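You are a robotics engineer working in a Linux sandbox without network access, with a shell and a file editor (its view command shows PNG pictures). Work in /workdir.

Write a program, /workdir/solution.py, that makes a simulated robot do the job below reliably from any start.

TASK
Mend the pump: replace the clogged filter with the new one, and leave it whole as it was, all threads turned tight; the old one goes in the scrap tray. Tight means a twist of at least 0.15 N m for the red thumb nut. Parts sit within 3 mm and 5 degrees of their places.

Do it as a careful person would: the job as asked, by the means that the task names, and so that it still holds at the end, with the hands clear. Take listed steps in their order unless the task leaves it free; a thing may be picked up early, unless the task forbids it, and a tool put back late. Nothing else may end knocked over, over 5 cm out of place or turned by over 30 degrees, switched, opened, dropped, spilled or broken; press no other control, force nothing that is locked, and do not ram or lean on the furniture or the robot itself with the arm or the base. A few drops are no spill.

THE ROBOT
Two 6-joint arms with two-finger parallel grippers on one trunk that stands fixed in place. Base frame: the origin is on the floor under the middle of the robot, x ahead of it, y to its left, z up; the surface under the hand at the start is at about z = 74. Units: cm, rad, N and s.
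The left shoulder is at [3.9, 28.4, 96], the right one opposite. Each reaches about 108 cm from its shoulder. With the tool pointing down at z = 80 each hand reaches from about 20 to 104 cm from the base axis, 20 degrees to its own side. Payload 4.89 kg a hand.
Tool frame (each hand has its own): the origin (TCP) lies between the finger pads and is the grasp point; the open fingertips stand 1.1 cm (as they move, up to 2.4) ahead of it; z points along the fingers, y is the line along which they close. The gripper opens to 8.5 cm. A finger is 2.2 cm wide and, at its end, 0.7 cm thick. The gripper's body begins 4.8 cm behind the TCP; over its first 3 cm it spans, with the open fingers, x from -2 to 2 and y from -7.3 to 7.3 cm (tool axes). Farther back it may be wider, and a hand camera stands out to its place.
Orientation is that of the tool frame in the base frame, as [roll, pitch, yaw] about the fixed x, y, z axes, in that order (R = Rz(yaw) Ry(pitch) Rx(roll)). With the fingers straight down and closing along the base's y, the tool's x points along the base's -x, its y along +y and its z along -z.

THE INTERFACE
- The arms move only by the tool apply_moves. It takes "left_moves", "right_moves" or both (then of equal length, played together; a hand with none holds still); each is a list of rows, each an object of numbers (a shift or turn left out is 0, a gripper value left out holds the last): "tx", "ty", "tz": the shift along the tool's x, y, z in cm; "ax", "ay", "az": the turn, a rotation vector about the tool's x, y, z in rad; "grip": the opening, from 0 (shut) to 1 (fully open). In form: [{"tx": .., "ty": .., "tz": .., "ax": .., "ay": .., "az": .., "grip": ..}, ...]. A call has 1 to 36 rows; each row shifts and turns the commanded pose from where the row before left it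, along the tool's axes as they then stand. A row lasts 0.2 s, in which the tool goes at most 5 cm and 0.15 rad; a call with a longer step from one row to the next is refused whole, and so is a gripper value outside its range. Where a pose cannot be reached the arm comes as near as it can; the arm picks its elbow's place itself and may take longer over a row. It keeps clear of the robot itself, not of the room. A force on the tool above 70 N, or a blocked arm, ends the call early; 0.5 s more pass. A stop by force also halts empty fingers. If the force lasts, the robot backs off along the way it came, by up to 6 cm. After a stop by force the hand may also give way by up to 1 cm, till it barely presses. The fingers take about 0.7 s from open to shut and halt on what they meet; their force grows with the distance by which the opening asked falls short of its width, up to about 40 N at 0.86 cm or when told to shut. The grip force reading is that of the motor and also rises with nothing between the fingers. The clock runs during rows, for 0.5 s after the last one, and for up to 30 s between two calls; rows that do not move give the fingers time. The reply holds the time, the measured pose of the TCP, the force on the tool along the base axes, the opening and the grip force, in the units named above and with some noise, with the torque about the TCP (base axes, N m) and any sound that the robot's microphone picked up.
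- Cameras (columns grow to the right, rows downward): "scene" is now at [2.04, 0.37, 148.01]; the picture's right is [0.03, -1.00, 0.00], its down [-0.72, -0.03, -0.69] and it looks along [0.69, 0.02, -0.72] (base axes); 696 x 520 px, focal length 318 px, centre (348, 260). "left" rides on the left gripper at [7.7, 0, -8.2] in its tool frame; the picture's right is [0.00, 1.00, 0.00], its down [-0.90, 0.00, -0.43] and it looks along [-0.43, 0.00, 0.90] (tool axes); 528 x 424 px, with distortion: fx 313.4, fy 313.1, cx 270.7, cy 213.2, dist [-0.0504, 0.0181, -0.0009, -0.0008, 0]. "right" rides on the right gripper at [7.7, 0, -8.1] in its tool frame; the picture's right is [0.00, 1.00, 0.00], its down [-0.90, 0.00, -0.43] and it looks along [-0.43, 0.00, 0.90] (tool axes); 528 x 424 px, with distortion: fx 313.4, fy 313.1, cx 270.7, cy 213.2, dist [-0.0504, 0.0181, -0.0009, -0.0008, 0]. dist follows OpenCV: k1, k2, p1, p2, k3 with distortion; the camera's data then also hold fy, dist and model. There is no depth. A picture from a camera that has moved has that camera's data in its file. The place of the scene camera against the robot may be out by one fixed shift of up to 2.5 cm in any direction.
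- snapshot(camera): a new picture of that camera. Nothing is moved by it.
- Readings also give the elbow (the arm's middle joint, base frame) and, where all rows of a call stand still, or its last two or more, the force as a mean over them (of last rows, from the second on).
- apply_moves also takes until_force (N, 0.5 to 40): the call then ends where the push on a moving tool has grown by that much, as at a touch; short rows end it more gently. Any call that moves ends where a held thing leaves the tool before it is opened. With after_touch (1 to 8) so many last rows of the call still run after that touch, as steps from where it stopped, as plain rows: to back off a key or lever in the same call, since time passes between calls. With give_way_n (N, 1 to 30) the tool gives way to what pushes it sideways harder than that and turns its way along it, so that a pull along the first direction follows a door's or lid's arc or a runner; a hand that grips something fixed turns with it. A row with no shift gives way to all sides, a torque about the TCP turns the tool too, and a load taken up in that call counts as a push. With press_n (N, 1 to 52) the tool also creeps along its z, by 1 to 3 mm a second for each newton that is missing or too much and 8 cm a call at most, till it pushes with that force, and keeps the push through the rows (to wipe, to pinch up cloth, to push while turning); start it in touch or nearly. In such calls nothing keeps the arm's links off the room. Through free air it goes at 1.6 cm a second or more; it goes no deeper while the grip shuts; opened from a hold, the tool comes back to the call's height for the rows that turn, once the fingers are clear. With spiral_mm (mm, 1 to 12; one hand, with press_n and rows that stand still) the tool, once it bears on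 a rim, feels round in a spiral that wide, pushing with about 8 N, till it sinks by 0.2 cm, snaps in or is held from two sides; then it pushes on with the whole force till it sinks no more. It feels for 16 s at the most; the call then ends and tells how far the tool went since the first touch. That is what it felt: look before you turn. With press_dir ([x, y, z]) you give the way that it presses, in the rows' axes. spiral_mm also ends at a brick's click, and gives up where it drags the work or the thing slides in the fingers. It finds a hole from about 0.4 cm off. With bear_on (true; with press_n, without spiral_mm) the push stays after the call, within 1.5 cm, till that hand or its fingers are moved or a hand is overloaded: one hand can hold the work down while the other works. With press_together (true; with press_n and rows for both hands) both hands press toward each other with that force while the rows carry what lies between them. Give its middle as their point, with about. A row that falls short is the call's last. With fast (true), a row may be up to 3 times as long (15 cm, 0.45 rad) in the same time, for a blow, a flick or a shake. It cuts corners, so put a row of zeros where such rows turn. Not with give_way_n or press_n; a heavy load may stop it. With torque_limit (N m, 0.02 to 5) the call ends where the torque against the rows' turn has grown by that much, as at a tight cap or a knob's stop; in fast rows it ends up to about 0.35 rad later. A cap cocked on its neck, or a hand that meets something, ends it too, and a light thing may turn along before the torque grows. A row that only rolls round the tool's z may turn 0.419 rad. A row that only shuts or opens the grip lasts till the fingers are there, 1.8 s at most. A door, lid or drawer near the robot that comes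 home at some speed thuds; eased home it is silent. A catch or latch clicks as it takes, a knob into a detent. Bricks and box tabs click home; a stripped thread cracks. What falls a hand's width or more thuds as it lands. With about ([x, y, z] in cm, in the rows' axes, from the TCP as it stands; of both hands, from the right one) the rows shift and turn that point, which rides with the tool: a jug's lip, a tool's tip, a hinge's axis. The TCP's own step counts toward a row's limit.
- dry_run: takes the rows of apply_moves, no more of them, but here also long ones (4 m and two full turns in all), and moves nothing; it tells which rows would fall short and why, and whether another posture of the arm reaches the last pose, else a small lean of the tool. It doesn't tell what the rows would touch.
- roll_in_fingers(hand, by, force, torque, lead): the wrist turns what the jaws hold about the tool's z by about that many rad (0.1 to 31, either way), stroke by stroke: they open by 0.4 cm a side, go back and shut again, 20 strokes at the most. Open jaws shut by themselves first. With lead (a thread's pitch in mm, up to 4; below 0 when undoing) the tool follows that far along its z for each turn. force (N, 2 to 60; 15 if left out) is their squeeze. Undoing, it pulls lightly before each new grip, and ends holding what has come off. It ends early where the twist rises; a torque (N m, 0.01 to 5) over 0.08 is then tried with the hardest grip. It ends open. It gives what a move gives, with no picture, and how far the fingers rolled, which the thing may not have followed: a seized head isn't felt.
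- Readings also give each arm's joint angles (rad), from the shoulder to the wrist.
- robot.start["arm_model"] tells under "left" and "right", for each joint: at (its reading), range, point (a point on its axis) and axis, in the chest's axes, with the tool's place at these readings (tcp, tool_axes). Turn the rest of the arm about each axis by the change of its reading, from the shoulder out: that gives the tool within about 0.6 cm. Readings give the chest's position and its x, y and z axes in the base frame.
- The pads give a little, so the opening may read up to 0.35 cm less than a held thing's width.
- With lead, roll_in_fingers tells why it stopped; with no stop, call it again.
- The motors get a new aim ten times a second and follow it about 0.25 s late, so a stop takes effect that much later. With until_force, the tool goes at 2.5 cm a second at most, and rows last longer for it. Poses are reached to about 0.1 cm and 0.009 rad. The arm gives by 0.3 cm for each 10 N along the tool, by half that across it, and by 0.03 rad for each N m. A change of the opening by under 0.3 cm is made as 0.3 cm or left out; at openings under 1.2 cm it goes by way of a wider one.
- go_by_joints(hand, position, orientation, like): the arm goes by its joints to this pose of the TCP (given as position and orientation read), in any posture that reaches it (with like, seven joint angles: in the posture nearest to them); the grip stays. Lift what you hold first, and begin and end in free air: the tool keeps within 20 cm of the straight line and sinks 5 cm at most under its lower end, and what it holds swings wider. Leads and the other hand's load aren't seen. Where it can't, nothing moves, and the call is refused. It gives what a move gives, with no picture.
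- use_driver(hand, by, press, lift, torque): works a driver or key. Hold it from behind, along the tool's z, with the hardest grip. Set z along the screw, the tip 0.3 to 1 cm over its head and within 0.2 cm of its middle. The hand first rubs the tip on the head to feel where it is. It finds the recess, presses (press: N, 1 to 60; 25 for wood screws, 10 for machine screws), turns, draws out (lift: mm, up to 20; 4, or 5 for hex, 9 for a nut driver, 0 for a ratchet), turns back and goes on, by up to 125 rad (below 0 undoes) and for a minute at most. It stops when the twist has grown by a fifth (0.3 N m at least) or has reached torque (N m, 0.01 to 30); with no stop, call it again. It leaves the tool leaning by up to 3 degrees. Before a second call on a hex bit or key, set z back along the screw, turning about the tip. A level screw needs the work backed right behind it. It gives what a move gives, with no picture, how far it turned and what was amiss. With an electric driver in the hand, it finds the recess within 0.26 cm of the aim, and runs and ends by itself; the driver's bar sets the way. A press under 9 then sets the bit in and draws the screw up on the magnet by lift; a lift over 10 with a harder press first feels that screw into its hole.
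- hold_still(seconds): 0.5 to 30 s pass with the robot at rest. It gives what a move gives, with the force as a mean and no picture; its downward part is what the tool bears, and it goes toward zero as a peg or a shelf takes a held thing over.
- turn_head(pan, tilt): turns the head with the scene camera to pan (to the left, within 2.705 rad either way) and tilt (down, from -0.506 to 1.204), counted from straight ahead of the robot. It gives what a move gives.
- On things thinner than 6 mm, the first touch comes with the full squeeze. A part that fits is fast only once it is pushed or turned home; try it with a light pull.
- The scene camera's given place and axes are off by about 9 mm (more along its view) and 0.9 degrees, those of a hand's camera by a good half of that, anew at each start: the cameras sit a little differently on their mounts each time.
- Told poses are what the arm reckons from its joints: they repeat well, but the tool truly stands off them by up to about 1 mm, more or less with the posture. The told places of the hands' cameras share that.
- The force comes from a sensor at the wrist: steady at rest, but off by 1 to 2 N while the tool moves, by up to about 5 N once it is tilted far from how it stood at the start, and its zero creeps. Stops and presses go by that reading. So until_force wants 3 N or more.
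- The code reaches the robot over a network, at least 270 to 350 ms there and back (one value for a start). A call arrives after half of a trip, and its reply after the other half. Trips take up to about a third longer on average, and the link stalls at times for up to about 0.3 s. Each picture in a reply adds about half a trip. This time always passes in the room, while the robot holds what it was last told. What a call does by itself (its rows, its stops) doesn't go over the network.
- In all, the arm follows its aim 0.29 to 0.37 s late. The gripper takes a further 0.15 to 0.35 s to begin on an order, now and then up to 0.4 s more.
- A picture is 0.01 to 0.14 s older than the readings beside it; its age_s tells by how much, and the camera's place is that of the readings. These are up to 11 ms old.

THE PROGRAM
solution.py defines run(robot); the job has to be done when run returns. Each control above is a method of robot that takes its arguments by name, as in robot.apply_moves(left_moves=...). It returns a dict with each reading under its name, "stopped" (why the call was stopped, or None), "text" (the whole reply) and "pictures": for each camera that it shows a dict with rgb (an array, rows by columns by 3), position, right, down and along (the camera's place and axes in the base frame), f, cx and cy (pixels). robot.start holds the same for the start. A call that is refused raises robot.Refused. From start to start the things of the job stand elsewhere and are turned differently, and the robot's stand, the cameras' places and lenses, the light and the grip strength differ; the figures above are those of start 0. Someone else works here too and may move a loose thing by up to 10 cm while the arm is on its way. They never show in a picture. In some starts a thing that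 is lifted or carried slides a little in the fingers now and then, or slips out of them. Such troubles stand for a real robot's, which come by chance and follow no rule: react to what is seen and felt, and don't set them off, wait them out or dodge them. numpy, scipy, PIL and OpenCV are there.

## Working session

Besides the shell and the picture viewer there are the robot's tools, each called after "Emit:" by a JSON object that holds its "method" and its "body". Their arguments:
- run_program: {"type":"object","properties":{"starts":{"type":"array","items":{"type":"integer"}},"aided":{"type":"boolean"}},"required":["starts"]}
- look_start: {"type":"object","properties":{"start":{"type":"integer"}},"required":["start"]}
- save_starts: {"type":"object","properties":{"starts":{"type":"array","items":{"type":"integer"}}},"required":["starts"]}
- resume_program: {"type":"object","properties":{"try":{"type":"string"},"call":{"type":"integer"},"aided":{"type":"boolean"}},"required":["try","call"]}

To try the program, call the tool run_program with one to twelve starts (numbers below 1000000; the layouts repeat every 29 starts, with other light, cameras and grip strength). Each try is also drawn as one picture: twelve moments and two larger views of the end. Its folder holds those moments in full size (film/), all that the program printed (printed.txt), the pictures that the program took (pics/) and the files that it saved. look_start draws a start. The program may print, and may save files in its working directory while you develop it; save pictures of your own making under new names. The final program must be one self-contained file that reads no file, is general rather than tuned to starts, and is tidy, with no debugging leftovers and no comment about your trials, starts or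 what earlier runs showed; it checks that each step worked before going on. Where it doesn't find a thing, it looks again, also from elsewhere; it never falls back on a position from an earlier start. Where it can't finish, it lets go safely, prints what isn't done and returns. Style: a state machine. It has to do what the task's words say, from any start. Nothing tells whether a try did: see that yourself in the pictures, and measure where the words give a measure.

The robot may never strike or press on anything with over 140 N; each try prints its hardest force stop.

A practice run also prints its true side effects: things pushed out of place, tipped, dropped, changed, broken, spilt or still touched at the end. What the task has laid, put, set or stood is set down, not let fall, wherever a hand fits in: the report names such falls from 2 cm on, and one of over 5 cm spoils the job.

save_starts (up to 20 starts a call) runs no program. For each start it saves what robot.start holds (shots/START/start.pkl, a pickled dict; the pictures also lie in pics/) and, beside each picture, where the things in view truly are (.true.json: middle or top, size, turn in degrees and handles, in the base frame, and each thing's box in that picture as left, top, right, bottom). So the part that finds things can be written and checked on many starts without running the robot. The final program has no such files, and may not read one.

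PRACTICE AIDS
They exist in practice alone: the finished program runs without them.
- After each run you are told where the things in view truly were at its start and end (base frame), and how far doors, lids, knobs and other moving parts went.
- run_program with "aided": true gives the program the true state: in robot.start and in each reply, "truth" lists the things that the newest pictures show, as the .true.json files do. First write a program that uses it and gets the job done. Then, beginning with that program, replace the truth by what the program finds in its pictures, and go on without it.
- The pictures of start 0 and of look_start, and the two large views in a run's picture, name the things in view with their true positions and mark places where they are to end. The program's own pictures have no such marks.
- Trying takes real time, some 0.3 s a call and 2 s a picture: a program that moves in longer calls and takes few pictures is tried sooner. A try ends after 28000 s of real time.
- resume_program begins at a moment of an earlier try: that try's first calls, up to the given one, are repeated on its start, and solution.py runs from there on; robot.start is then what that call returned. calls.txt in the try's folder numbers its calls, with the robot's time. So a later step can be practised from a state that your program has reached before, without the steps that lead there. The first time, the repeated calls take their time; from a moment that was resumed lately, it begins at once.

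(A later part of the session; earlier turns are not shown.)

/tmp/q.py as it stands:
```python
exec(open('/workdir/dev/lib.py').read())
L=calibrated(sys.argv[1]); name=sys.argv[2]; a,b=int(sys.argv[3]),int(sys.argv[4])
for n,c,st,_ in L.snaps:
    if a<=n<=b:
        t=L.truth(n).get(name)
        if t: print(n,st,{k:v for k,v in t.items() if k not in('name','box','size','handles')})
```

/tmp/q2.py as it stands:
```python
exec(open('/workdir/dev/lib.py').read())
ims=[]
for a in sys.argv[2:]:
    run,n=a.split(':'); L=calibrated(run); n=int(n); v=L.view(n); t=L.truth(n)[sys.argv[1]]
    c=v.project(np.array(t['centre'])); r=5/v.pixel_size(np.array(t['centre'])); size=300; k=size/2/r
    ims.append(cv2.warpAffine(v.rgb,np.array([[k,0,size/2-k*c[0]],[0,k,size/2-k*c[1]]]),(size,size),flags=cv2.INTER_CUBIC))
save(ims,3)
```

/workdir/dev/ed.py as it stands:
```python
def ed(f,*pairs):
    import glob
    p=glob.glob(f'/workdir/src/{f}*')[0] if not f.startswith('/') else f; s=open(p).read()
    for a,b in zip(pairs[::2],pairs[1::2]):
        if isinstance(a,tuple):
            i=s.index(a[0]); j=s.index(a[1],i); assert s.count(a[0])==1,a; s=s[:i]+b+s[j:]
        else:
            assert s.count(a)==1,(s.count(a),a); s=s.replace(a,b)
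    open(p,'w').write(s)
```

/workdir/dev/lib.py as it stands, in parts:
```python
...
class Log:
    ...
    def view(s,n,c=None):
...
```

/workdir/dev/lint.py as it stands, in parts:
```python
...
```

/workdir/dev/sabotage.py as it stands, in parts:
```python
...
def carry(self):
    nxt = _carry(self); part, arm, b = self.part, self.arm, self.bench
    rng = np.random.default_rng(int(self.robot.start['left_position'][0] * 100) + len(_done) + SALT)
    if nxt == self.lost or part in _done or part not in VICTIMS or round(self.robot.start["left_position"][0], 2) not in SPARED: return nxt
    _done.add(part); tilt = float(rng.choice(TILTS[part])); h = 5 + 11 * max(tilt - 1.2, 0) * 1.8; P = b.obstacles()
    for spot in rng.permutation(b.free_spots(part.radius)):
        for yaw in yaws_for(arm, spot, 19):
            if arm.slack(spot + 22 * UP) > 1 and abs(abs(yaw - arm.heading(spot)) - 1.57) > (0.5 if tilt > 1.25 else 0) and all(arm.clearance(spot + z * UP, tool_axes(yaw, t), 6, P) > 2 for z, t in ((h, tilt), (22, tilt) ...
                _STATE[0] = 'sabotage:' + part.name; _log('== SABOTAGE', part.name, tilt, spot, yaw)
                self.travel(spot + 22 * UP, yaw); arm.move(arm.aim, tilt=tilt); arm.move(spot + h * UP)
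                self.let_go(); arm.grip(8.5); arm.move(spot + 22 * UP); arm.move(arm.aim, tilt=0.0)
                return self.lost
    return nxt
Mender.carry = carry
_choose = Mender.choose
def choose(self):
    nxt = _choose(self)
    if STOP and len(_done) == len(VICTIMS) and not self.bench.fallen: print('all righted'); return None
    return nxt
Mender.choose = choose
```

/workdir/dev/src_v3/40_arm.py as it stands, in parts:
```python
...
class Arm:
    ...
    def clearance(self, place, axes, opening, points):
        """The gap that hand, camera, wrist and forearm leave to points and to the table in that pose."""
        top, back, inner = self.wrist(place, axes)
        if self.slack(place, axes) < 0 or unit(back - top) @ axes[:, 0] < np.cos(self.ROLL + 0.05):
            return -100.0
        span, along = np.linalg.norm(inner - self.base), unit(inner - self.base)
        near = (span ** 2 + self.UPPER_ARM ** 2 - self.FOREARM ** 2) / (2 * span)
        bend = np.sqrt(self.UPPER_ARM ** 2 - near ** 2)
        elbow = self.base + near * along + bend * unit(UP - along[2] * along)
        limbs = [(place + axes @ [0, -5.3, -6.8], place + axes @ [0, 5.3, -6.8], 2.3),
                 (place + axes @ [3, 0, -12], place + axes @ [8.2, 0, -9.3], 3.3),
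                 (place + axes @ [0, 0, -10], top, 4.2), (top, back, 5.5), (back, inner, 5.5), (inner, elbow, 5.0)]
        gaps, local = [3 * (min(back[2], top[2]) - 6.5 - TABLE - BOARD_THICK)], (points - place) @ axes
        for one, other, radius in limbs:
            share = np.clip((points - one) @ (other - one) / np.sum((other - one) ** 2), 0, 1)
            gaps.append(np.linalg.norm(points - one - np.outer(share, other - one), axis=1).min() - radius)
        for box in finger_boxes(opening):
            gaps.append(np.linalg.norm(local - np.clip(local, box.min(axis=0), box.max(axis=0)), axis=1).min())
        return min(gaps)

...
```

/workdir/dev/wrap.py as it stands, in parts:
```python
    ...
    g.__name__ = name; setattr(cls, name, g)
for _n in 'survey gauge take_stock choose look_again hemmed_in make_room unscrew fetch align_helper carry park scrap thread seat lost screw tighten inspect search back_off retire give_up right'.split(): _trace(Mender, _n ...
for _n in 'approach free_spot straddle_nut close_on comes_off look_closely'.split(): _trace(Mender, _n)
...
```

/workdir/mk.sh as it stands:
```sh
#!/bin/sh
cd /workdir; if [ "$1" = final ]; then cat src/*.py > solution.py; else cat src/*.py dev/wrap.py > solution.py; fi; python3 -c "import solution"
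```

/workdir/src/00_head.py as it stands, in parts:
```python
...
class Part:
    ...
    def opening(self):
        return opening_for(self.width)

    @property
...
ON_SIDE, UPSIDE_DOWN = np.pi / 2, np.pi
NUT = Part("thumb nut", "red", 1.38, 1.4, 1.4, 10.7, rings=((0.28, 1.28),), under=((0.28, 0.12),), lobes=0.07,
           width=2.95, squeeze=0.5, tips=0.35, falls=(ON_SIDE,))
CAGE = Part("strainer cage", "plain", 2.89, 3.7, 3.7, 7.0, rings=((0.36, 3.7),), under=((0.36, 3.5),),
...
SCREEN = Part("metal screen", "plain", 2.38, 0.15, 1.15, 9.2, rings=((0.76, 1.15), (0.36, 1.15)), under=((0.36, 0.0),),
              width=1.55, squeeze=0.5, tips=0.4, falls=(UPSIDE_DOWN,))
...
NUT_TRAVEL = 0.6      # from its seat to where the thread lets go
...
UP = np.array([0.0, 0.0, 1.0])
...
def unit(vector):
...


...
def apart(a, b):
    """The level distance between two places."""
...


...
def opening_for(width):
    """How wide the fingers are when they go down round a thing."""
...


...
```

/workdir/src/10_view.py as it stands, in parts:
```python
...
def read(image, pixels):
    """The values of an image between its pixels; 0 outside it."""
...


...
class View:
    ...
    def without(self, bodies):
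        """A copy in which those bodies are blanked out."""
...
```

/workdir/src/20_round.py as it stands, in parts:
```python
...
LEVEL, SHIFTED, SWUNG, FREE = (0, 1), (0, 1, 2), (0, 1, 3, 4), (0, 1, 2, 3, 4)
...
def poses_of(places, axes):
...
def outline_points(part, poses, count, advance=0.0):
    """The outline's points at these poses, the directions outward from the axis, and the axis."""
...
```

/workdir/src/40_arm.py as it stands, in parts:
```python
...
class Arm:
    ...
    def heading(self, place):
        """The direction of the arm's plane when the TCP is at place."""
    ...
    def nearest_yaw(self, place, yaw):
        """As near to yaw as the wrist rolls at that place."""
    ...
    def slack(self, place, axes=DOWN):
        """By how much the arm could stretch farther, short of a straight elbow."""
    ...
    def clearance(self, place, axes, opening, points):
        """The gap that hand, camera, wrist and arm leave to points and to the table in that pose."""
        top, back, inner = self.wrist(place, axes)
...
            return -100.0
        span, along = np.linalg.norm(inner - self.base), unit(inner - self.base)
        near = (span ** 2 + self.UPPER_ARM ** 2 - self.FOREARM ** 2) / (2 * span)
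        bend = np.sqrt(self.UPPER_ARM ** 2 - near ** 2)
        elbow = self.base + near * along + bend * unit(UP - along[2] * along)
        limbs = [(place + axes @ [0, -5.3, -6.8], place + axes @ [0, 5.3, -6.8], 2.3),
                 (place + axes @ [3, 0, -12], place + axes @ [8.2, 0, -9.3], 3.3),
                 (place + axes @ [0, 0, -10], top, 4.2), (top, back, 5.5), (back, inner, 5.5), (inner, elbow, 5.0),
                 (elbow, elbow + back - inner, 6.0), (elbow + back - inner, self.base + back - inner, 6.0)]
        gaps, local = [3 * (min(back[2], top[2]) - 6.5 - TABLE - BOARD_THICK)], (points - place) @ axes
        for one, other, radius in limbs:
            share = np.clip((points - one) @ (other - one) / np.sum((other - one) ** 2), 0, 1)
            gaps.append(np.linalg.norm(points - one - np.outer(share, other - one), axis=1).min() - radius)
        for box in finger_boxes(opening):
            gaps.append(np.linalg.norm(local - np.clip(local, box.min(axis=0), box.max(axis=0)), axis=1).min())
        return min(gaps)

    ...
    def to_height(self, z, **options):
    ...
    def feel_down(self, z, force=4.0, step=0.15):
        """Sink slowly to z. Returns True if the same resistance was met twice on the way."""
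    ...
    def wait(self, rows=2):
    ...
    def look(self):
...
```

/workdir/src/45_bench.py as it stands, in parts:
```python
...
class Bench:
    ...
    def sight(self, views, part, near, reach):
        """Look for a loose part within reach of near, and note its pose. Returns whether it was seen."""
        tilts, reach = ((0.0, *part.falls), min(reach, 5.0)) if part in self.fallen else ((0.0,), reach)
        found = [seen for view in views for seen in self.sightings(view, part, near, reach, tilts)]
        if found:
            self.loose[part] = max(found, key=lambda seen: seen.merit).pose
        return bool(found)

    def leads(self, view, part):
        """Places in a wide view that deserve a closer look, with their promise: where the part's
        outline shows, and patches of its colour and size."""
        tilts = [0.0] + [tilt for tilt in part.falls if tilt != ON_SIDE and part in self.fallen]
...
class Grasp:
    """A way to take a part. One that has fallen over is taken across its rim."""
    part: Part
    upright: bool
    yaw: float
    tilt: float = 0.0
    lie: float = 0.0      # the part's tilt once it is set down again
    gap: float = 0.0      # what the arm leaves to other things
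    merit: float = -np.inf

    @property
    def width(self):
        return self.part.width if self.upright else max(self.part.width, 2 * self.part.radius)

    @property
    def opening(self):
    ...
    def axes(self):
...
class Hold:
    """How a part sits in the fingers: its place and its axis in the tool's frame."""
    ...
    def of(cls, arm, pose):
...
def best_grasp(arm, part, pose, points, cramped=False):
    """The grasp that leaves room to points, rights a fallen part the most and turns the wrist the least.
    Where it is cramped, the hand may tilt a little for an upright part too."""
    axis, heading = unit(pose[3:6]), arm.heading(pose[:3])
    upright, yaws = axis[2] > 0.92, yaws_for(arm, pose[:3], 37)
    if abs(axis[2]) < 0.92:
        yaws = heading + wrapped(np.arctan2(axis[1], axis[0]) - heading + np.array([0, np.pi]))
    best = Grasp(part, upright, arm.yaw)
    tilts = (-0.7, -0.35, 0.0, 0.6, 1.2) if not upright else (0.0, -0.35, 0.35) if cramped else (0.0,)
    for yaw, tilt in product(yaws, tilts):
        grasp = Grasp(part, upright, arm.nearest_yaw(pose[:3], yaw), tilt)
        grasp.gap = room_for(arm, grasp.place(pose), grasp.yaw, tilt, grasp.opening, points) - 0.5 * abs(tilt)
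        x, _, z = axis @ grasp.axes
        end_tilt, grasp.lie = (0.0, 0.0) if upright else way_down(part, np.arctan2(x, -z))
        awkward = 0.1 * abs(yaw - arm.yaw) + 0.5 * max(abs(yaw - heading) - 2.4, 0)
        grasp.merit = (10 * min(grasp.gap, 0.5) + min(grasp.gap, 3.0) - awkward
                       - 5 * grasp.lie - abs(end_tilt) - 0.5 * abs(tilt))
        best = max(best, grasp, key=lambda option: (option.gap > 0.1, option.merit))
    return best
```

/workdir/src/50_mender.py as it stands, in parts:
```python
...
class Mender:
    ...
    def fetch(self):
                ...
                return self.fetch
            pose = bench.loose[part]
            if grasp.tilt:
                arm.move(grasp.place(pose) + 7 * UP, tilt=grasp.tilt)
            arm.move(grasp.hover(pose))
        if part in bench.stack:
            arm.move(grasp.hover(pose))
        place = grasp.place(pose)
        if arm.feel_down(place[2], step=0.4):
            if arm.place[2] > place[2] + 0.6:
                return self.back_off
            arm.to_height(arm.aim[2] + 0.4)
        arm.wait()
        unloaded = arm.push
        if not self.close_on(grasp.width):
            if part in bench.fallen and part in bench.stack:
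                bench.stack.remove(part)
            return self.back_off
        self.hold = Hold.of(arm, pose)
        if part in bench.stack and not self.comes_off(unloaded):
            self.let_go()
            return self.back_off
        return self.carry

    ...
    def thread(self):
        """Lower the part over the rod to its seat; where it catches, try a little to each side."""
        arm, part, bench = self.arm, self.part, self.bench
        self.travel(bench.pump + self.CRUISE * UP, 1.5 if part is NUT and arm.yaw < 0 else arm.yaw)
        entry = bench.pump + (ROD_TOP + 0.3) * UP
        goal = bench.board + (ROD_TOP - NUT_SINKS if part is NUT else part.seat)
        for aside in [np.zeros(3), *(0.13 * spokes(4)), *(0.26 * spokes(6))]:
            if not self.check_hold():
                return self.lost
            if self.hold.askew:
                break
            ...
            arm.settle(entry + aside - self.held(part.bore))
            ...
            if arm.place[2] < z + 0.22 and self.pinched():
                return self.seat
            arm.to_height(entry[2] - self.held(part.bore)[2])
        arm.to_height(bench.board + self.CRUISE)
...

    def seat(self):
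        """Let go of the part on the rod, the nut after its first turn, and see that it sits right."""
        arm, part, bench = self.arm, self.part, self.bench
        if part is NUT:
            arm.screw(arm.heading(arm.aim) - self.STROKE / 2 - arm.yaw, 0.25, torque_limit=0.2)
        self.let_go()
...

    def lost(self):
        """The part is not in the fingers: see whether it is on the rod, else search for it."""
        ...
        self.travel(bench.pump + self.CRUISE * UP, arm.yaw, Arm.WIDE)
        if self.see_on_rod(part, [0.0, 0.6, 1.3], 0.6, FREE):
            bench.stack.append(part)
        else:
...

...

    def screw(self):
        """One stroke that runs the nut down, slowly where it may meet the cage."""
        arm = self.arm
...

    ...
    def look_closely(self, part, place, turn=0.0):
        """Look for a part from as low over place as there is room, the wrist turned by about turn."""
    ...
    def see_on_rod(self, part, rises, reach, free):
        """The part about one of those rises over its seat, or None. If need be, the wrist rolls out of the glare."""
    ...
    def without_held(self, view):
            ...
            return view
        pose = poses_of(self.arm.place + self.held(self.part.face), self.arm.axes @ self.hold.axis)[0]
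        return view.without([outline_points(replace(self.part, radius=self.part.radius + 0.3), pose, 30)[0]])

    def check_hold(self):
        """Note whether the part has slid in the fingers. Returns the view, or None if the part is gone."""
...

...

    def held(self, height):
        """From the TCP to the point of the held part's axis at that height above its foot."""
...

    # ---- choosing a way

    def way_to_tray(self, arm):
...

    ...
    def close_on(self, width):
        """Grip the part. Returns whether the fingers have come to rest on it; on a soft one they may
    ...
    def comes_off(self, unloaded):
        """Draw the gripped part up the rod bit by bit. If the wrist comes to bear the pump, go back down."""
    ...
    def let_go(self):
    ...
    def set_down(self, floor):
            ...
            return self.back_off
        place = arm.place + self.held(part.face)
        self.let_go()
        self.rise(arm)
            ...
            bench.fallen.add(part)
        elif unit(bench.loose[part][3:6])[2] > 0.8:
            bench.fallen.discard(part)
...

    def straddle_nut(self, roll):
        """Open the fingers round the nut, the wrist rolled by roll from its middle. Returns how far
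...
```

```bash
cd /workdir; python3 - <<'E'
exec(open('dev/ed.py').read())
ed('40',"""        if self.slack(place, axes) < 0 or unit(back - top) @ axes[:, 0] < np.cos(self.ROLL + 0.05):
""","""        folded = unit(inner - back) @ axes[:, 2] > 0.66  # the fingers would come near the forearm
        if folded or self.slack(place, axes) < 0 or unit(back - top) @ axes[:, 0] < np.cos(self.ROLL + 0.05):
""")
E
grep -A4 DROP runs/024_start214/trace.txt | cut -c1-120; grep -A6 "== lost" runs/024_start214/trace.txt | cut -c1-120;  OMP_NUM_THREADS=1 python3 /tmp/q.py 024_start214 'metal screen' 100 170 | cut -c1-140 | awk 'NR<6 || NR%5==0'; for d in runs/02[34]_*; do awk '/== seat:thumb/{f=1} f&&/straddle_nut/{printf "%s ", $NF; exit}' $d/trace.txt; done; echo; grep "approach (clog" runs/024_start24/trace.txt | tail -2;  grep "approach (new" runs/024_start40/trace.txt | tail -1; grep -h -A3 "== lost" runs/01[357]_*/trace.txt runs/02[234]_*/trace.txt | awk '/== lost/{p=$4} /locate -> </{print p, $0}' | sed 's/#[0-9]* [0-9]*s *locate -> //' | cut -c1-100
```

```text
#105 201s == DROP metal screen [ 7.95 -8.07 16.93]
#106 203s    park raised Slipped()
#106 203s == carry:metal screen
#106 203s == lost:metal screen
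#108 205s    locate -> <[75.46 -7.03 83.96][ 0.02 -0.03  1.  ] s0.85 d0.5 v1.00 c1.00>
#106 203s == lost:metal screen
#108 205s    locate -> <[75.46 -7.03 83.96][ 0.02 -0.03  1.  ] s0.85 d0.5 v1.00 c1.00>
#108 205s    locate -> <[75.2  -6.53 85.06][ 0.02 -0.13  0.99] s0.66 d0.5 v1.00 c1.00>
#108 205s    locate -> <[75.24 -6.53 85.29][ 0.16 -0.07  0.98] s0.57 d0.4 v1.00 c0.96>
#108 205s == choose:metal screen
#108 205s == fetch:metal screen
#108 205s    approach (metal screen,[75.47 -6.95 84.23  0.    0.    1.    0.  ]) -> (right,grasp yaw-1.36 tilt0.0 lie0.0
104 carry:metal screen {'centre': [75.5, -7.0, 89.6], 'yaw': 91.0, 'tilt': 0, 'foot_top_z': [89.1, 90.2]}
108 lost:metal screen {'centre': [80.9, -6.2, 76.3], 'yaw': -109.0, 'tilt': 136, 'foot_top_z': [73.7, 78.8]}
116 search:metal screen {'centre': [80.9, -6.2, 76.3], 'yaw': -109.0, 'tilt': 136, 'foot_top_z': [73.7, 78.8]}
118 search:metal screen {'centre': [80.9, -6.2, 76.3], 'yaw': -109.0, 'tilt': 136, 'foot_top_z': [73.7, 78.8]}
120 search:metal screen {'centre': [80.9, -6.2, 76.3], 'yaw': -109.0, 'tilt': 136, 'foot_top_z': [73.7, 78.8]}
140 search:metal screen {'centre': [80.9, -6.2, 76.3], 'yaw': -109.0, 'tilt': 136, 'foot_top_z': [73.7, 78.8]}
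154 search:metal screen {'centre': [80.9, -6.2, 76.3], 'yaw': -109.0, 'tilt': 136, 'foot_top_z': [73.7, 78.8]}
0.64 0.51 0.57 0.59 0.63 0.58 0.58 0.62 0.58 0.64 0.63 0.61 0.59 0.60 0.58 0.65 0.61 0.59 0.60 0.13 
#189 357s    approach (clogged filter,[67.68 20.48 77.18 -1.   -0.    0.    0.  ]) -> (left,grasp yaw0.00 tilt0.0 lie0.0 gap0.0)
#191 363s    approach (clogged filter,[67.72 20.52 77.18 -1.   -0.01  0.    0.  ]) -> (left,grasp yaw-3.03 tilt0.0 lie0.0 gap0.1)
#235 442s    approach (new filter,[ 50.68 -32.46  76.18  -0.48  -0.88   0.     0.  ]) -> (right,grasp yaw-2.07 tilt0.6 lie0.0 gap-0.2)
lost:strainer <[70.88  2.93 85.76][-0.01  0.01  1.  ] s0.96 d0.8 v1.00 c1.00>
lost:strainer <[70.65  2.85 85.85][0.01 0.02 1.  ] s0.97 d0.9 v1.00 c1.00>
lost:new <[75.64 -7.1  84.1 ][-0.01 -0.01  1.  ] s0.94 d0.5 v1.00 c0.98>
lost:metal <[70.68 -2.   84.3 ][ 0.   -0.02  1.  ] s0.84 d0.7 v1.00 c1.00>
lost:strainer <[75.39 -1.93 85.62][-0.03  0.07  1.  ] s0.61 d0.7 v1.00 c0.60>
lost:strainer <[79.28  1.75 85.72][-0.   -0.02  1.  ] s0.68 d0.8 v1.00 c0.68>
lost:strainer <[80.06  2.   85.41][0.01 0.01 1.  ] s0.60 d0.7 v1.00 c0.61>
lost:strainer <[70.64 -7.13 85.9 ][-0.02  0.01  1.  ] s0.98 d0.8 v1.00 c1.00>
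lost:metal <[ 70.6  -12.03  83.76][ 0.02 -0.02  1.  ] s0.80 d0.3 v1.00 c1.00>
lost:strainer <[70.68 -7.12 85.58][0.02 0.01 1.  ] s0.62 d0.7 v1.00 c0.64>
lost:strainer <[74.24  7.13 85.62][ 0.   -0.01  1.  ] s0.60 d0.7 v1.00 c0.66>
lost:strainer <[70.57 -7.14 85.46][0. 0. 1.] s0.73 d0.8 v1.00 c0.67>
lost:clogged <[79.45  1.97 84.03][-0.02 -0.    1.  ] s0.93 d0.6 v1.00 c1.00>
lost:clogged <[79.45  1.97 84.03][-0.02 -0.    1.  ] s0.93 d0.6 v1.00 c1.00>
lost:clogged <[79.45  1.97 84.03][-0.02 -0.    1.  ] s0.93 d0.6 v1.00 c1.00>
lost:metal <[70.5  -6.93 83.98][0.01 0.01 1.  ] s0.83 d0.5 v1.00 c1.00>
lost:metal <[70.43 -7.38 84.32][-0.08 -0.16  0.98] s0.62 d0.5 v1.00 c0.98>
lost:metal <[70.57 -2.06 83.98][ 0.01 -0.02  1.  ] s0.81 d0.4 v1.00 c0.62>
lost:metal <[70.57 -1.68 84.21][-0.02  0.14  0.99] s0.70 d0.6 v1.00 c0.57>
lost:strainer <[70.58  2.9  85.71][0.01 0.01 1.  ] s0.91 d0.8 v1.00 c1.00>
lost:strainer <[70.64  2.82 85.91][-0.04  0.03  1.  ] s0.87 d0.8 v1.00 c1.00>
lost:strainer <[70.68  2.81 86.01][-0.04  0.02  1.  ] s0.73 d0.8 v1.00 c1.00>
lost:metal <[75.46 -7.03 83.96][ 0.02 -0.03  1.  ] s0.85 d0.5 v1.00 c1.00>
lost:metal <[75.2  -6.53 85.06][ 0.02 -0.13  0.99] s0.66 d0.5 v1.00 c1.00>
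lost:metal <[75.24 -6.53 85.29][ 0.16 -0.07  0.98] s0.57 d0.4 v1.00 c0.96>
lost:metal <[70.56 -2.1  83.97][ 0.01 -0.03  1.  ] s0.83 d0.4 v1.00 c0.73>
lost:metal <[70.4  -1.78 84.34][-0.08  0.03  1.  ] s0.67 d0.4 v1.00 c0.76>
lost:metal <[70.51 -1.93 83.92][0.01 0.02 1.  ] s0.81 d0.4 v1.00 c1.00>
lost:metal <[70.33 -2.48 84.69][-0.14 -0.01  0.99] s0.67 d0.5 v1.00 c0.99>
lost:metal <[70.36 -2.39 85.18][0.13 0.1  0.99] s0.59 d0.4 v1.00 c0.96>
lost:strainer <[70.68 -6.85 85.04][0.02 0.05 1.  ] s0.55 d0.6 v1.00 c0.61>
lost:strainer <[ 75.49 -12.19  85.58][ 0.   -0.01  1.  ] s0.58 d0.8 v1.00 c0.64>
lost:strainer <[ 75.47 -12.29  85.87][-0.01 -0.02  1.  ] s0.60 d0.8 v1.00 c0.59>
```

```bash
cd /workdir && OMP_NUM_THREADS=1 python3 /tmp/q2.py 'metal screen' $(for n in 108 116 118 120 140 154; do echo 024_start214:$n; done)
```

```text
(no output)
```

View /workdir/v/a.png

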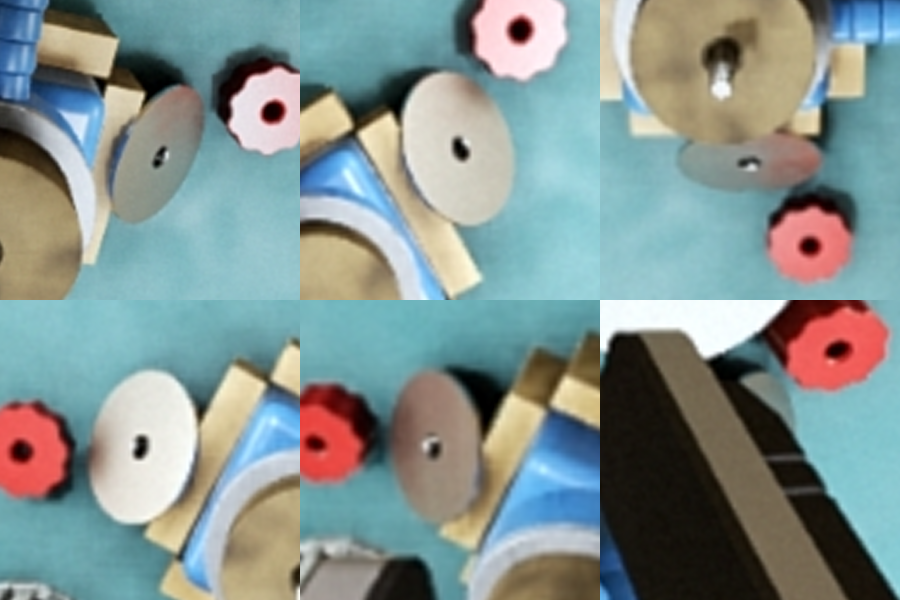

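```bash
cd /workdir && python3 - <<'E'
exec(open('dev/ed.py').read())
ed('00',"width=2.95, squeeze=0.5, tips=0.35, falls=(ON_SIDE,))","width=2.95, squeeze=0.5, tips=0.35, falls=(ON_SIDE, UPSIDE_DOWN))")
ed('45',"""        if found:
            self.loose[part] = max(found, key=lambda seen: seen.merit).pose
        return bool(found)
""","""        if found:
            seen = max(found, key=lambda seen: seen.merit)
            expected = self.loose[part][3:6] if part in self.loose else UP
            flipped = part is NUT and seen.axis @ expected < 0  # the nut looks the same from both sides
            self.loose[part] = poses_of(seen.place - part.face * seen.axis, -seen.axis)[0] if flipped else seen.pose
        return bool(found)
""",
"""    tilt: float = 0.0
    lie: float = 0.0 ""","""    tilt: float = 0.0
    cramped: bool = False
    lie: float = 0.0 """,
"        return opening_for(self.width)\n","        return self.width + 0.8 if self.cramped else opening_for(self.width)\n",
"Where it is cramped, the hand may tilt a little for an upright part too.","Where it is cramped, the fingers open less, and the hand may tilt a little for an upright part too.",
"arm.nearest_yaw(pose[:3], yaw), tilt)","arm.nearest_yaw(pose[:3], yaw), tilt, cramped)")
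ed('50',("        if part is NUT:\n            arm.screw(arm.heading(arm.aim) - self.STROKE / 2","    def lost(self):"),
'''        self.let_go()
        bench.fallen.discard(part)
        arm.to_height(bench.seat(NUT)[2] + 2.0)
        seen = self.see_on_rod(part, [0.0], 0.4, LEVEL)
        if not seen:
            return self.lost
        if part is not SCREEN and apart(seen.place, bench.pump) < 0.3:
            bench.pump[:2] = seen.place[:2]
        bench.stack.append(part)
        return self.choose

''',
"Let go of the part on the rod, the nut after its first turn, and see that it sits right.","Let go of the part on the rod and see that it sits right.",
"                return self.seat\n","                return self.start_nut if part is NUT else self.seat\n",
"    def screw(self):\n",'''    def start_nut(self):
        """Give the nut its first turn, let go, and see that the thread holds it up."""
        arm, bench = self.arm, self.bench
        arm.screw(arm.heading(arm.aim) - self.STROKE / 2 - arm.yaw, 0.25, torque_limit=0.2)
        self.let_go()
        rise = self.straddle_nut(self.STROKE / 2)
        if rise is None:
            return self.lost
        bench.fallen.discard(NUT)
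        bench.stack.append(NUT)
        return self.screw if rise > NUT_TRAVEL / 2 else self.turn_over

    def turn_over(self):
        """The nut has slid past the thread, so it is upside down: take it off again to right it."""
        arm = self.arm
        unloaded = arm.push
        if not self.close_on(NUT.width) or not self.comes_off(unloaded):
            return self.screw
        self.hold = Hold.of(arm, np.append(arm.place - (NUT.grip_height + NUT.face) * UP, -UP))
        self.bench.fallen.add(NUT)
        return self.carry

    def screw(self):
''',
"""        if self.see_on_rod(part, [0.0, 0.6, 1.3], 0.6, FREE):
""","""        seen = self.see_on_rod(part, [0.0, 0.6, 1.3], 0.6, FREE)
        if seen and seen.support > 0.75:
""",
("        if arm.feel_down(place[2], step=0.4):\n            if arm.place[2] > place[2] + 0.6:","        self.hold = Hold.of(arm, pose)\n        if part in bench.stack and not"),
"""        if arm.feel_down(place[2], step=0.4):
            arm.to_height(arm.aim[2] + 0.4)
        arm.wait()
        unloaded = arm.push
        if arm.aim[2] > place[2] + 1.0 or not self.close_on(grasp.width):
            if part in bench.fallen and part in bench.stack:
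                bench.stack.remove(part)
            return self.back_off
""",
("        place = arm.place + self.held(part.face)\n        self.let_go()","        elif unit(bench.loose[part][3:6])[2] > 0.8:"),
"""        bench.loose[part] = self.held_pose()
        place = bench.loose[part][:3]
        self.let_go()
        self.rise(arm)
        if not bench.sight([arm.look()], part, place, 5.0) and not self.look_closely(part, place, turn=1.5):
            del bench.loose[part]
            bench.fallen.add(part)
""",
("        pose = poses_of(self.arm.place + self.held(self.part.face)","    def check_hold(self):"),
"""        return view.without([outline_points(replace(self.part, radius=self.part.radius + 0.3), self.held_pose(), 30)[0]])

""",
"    # ---- choosing a way\n","""    def held_pose(self):
        return poses_of(self.arm.place + self.held(self.part.face), self.arm.axes @ self.hold.axis)[0]

    # ---- choosing a way
""")
E
sed -i "s/thread seat lost screw/thread seat start_nut turn_over lost screw/" dev/wrap.py; cat dev/states.sh; ./mk.sh; python3 dev/lint.py; python3 -c "
import pickle
print(','.join(str(round(pickle.load(open(f'runs/016_start{s}/log.pkl','rb'))[3]['left_position'][0],2)) for s in (34,35,40,41)))"
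```

```text
#!/bin/sh
for d in /workdir/runs/$1; do echo "$(basename $d): $(grep -o '== .*' $d/trace.txt | sed 's/== //; s/thumb nut/N/; s/strainer cage/C/; s/metal screen/S/; s/clogged filter/O/; s/new filter/Y/' | grep -v '^choose\|^carry\|^seat' | uniq -c | awk '{printf "%s%s ", $2, ($1>1?"x"$1:"")}' | sed 's/survey: gauge: take_stock: //; s/fetch:/f/g; s/park:/p/g; s/thread:/t/g; s/tighten:N inspect:N retire:N/END/' | cut -c1-${2:-330})"; done
undefined set() set()
unused {'__init__', '_'}
long [265, 940, 1576] lines 1769
66.35,53.04,64.71,53.07
```

```bash
cd /workdir && ls && wc -l src/*
```

```text
dev
exp
mk.sh
pics
runs
shots
solution.py
src
start0
v
  159 src/00_head.py
  124 src/10_view.py
  261 src/20_round.py
  118 src/30_room.py
  171 src/40_arm.py
  246 src/45_bench.py
  690 src/50_mender.py
 1769 total
```

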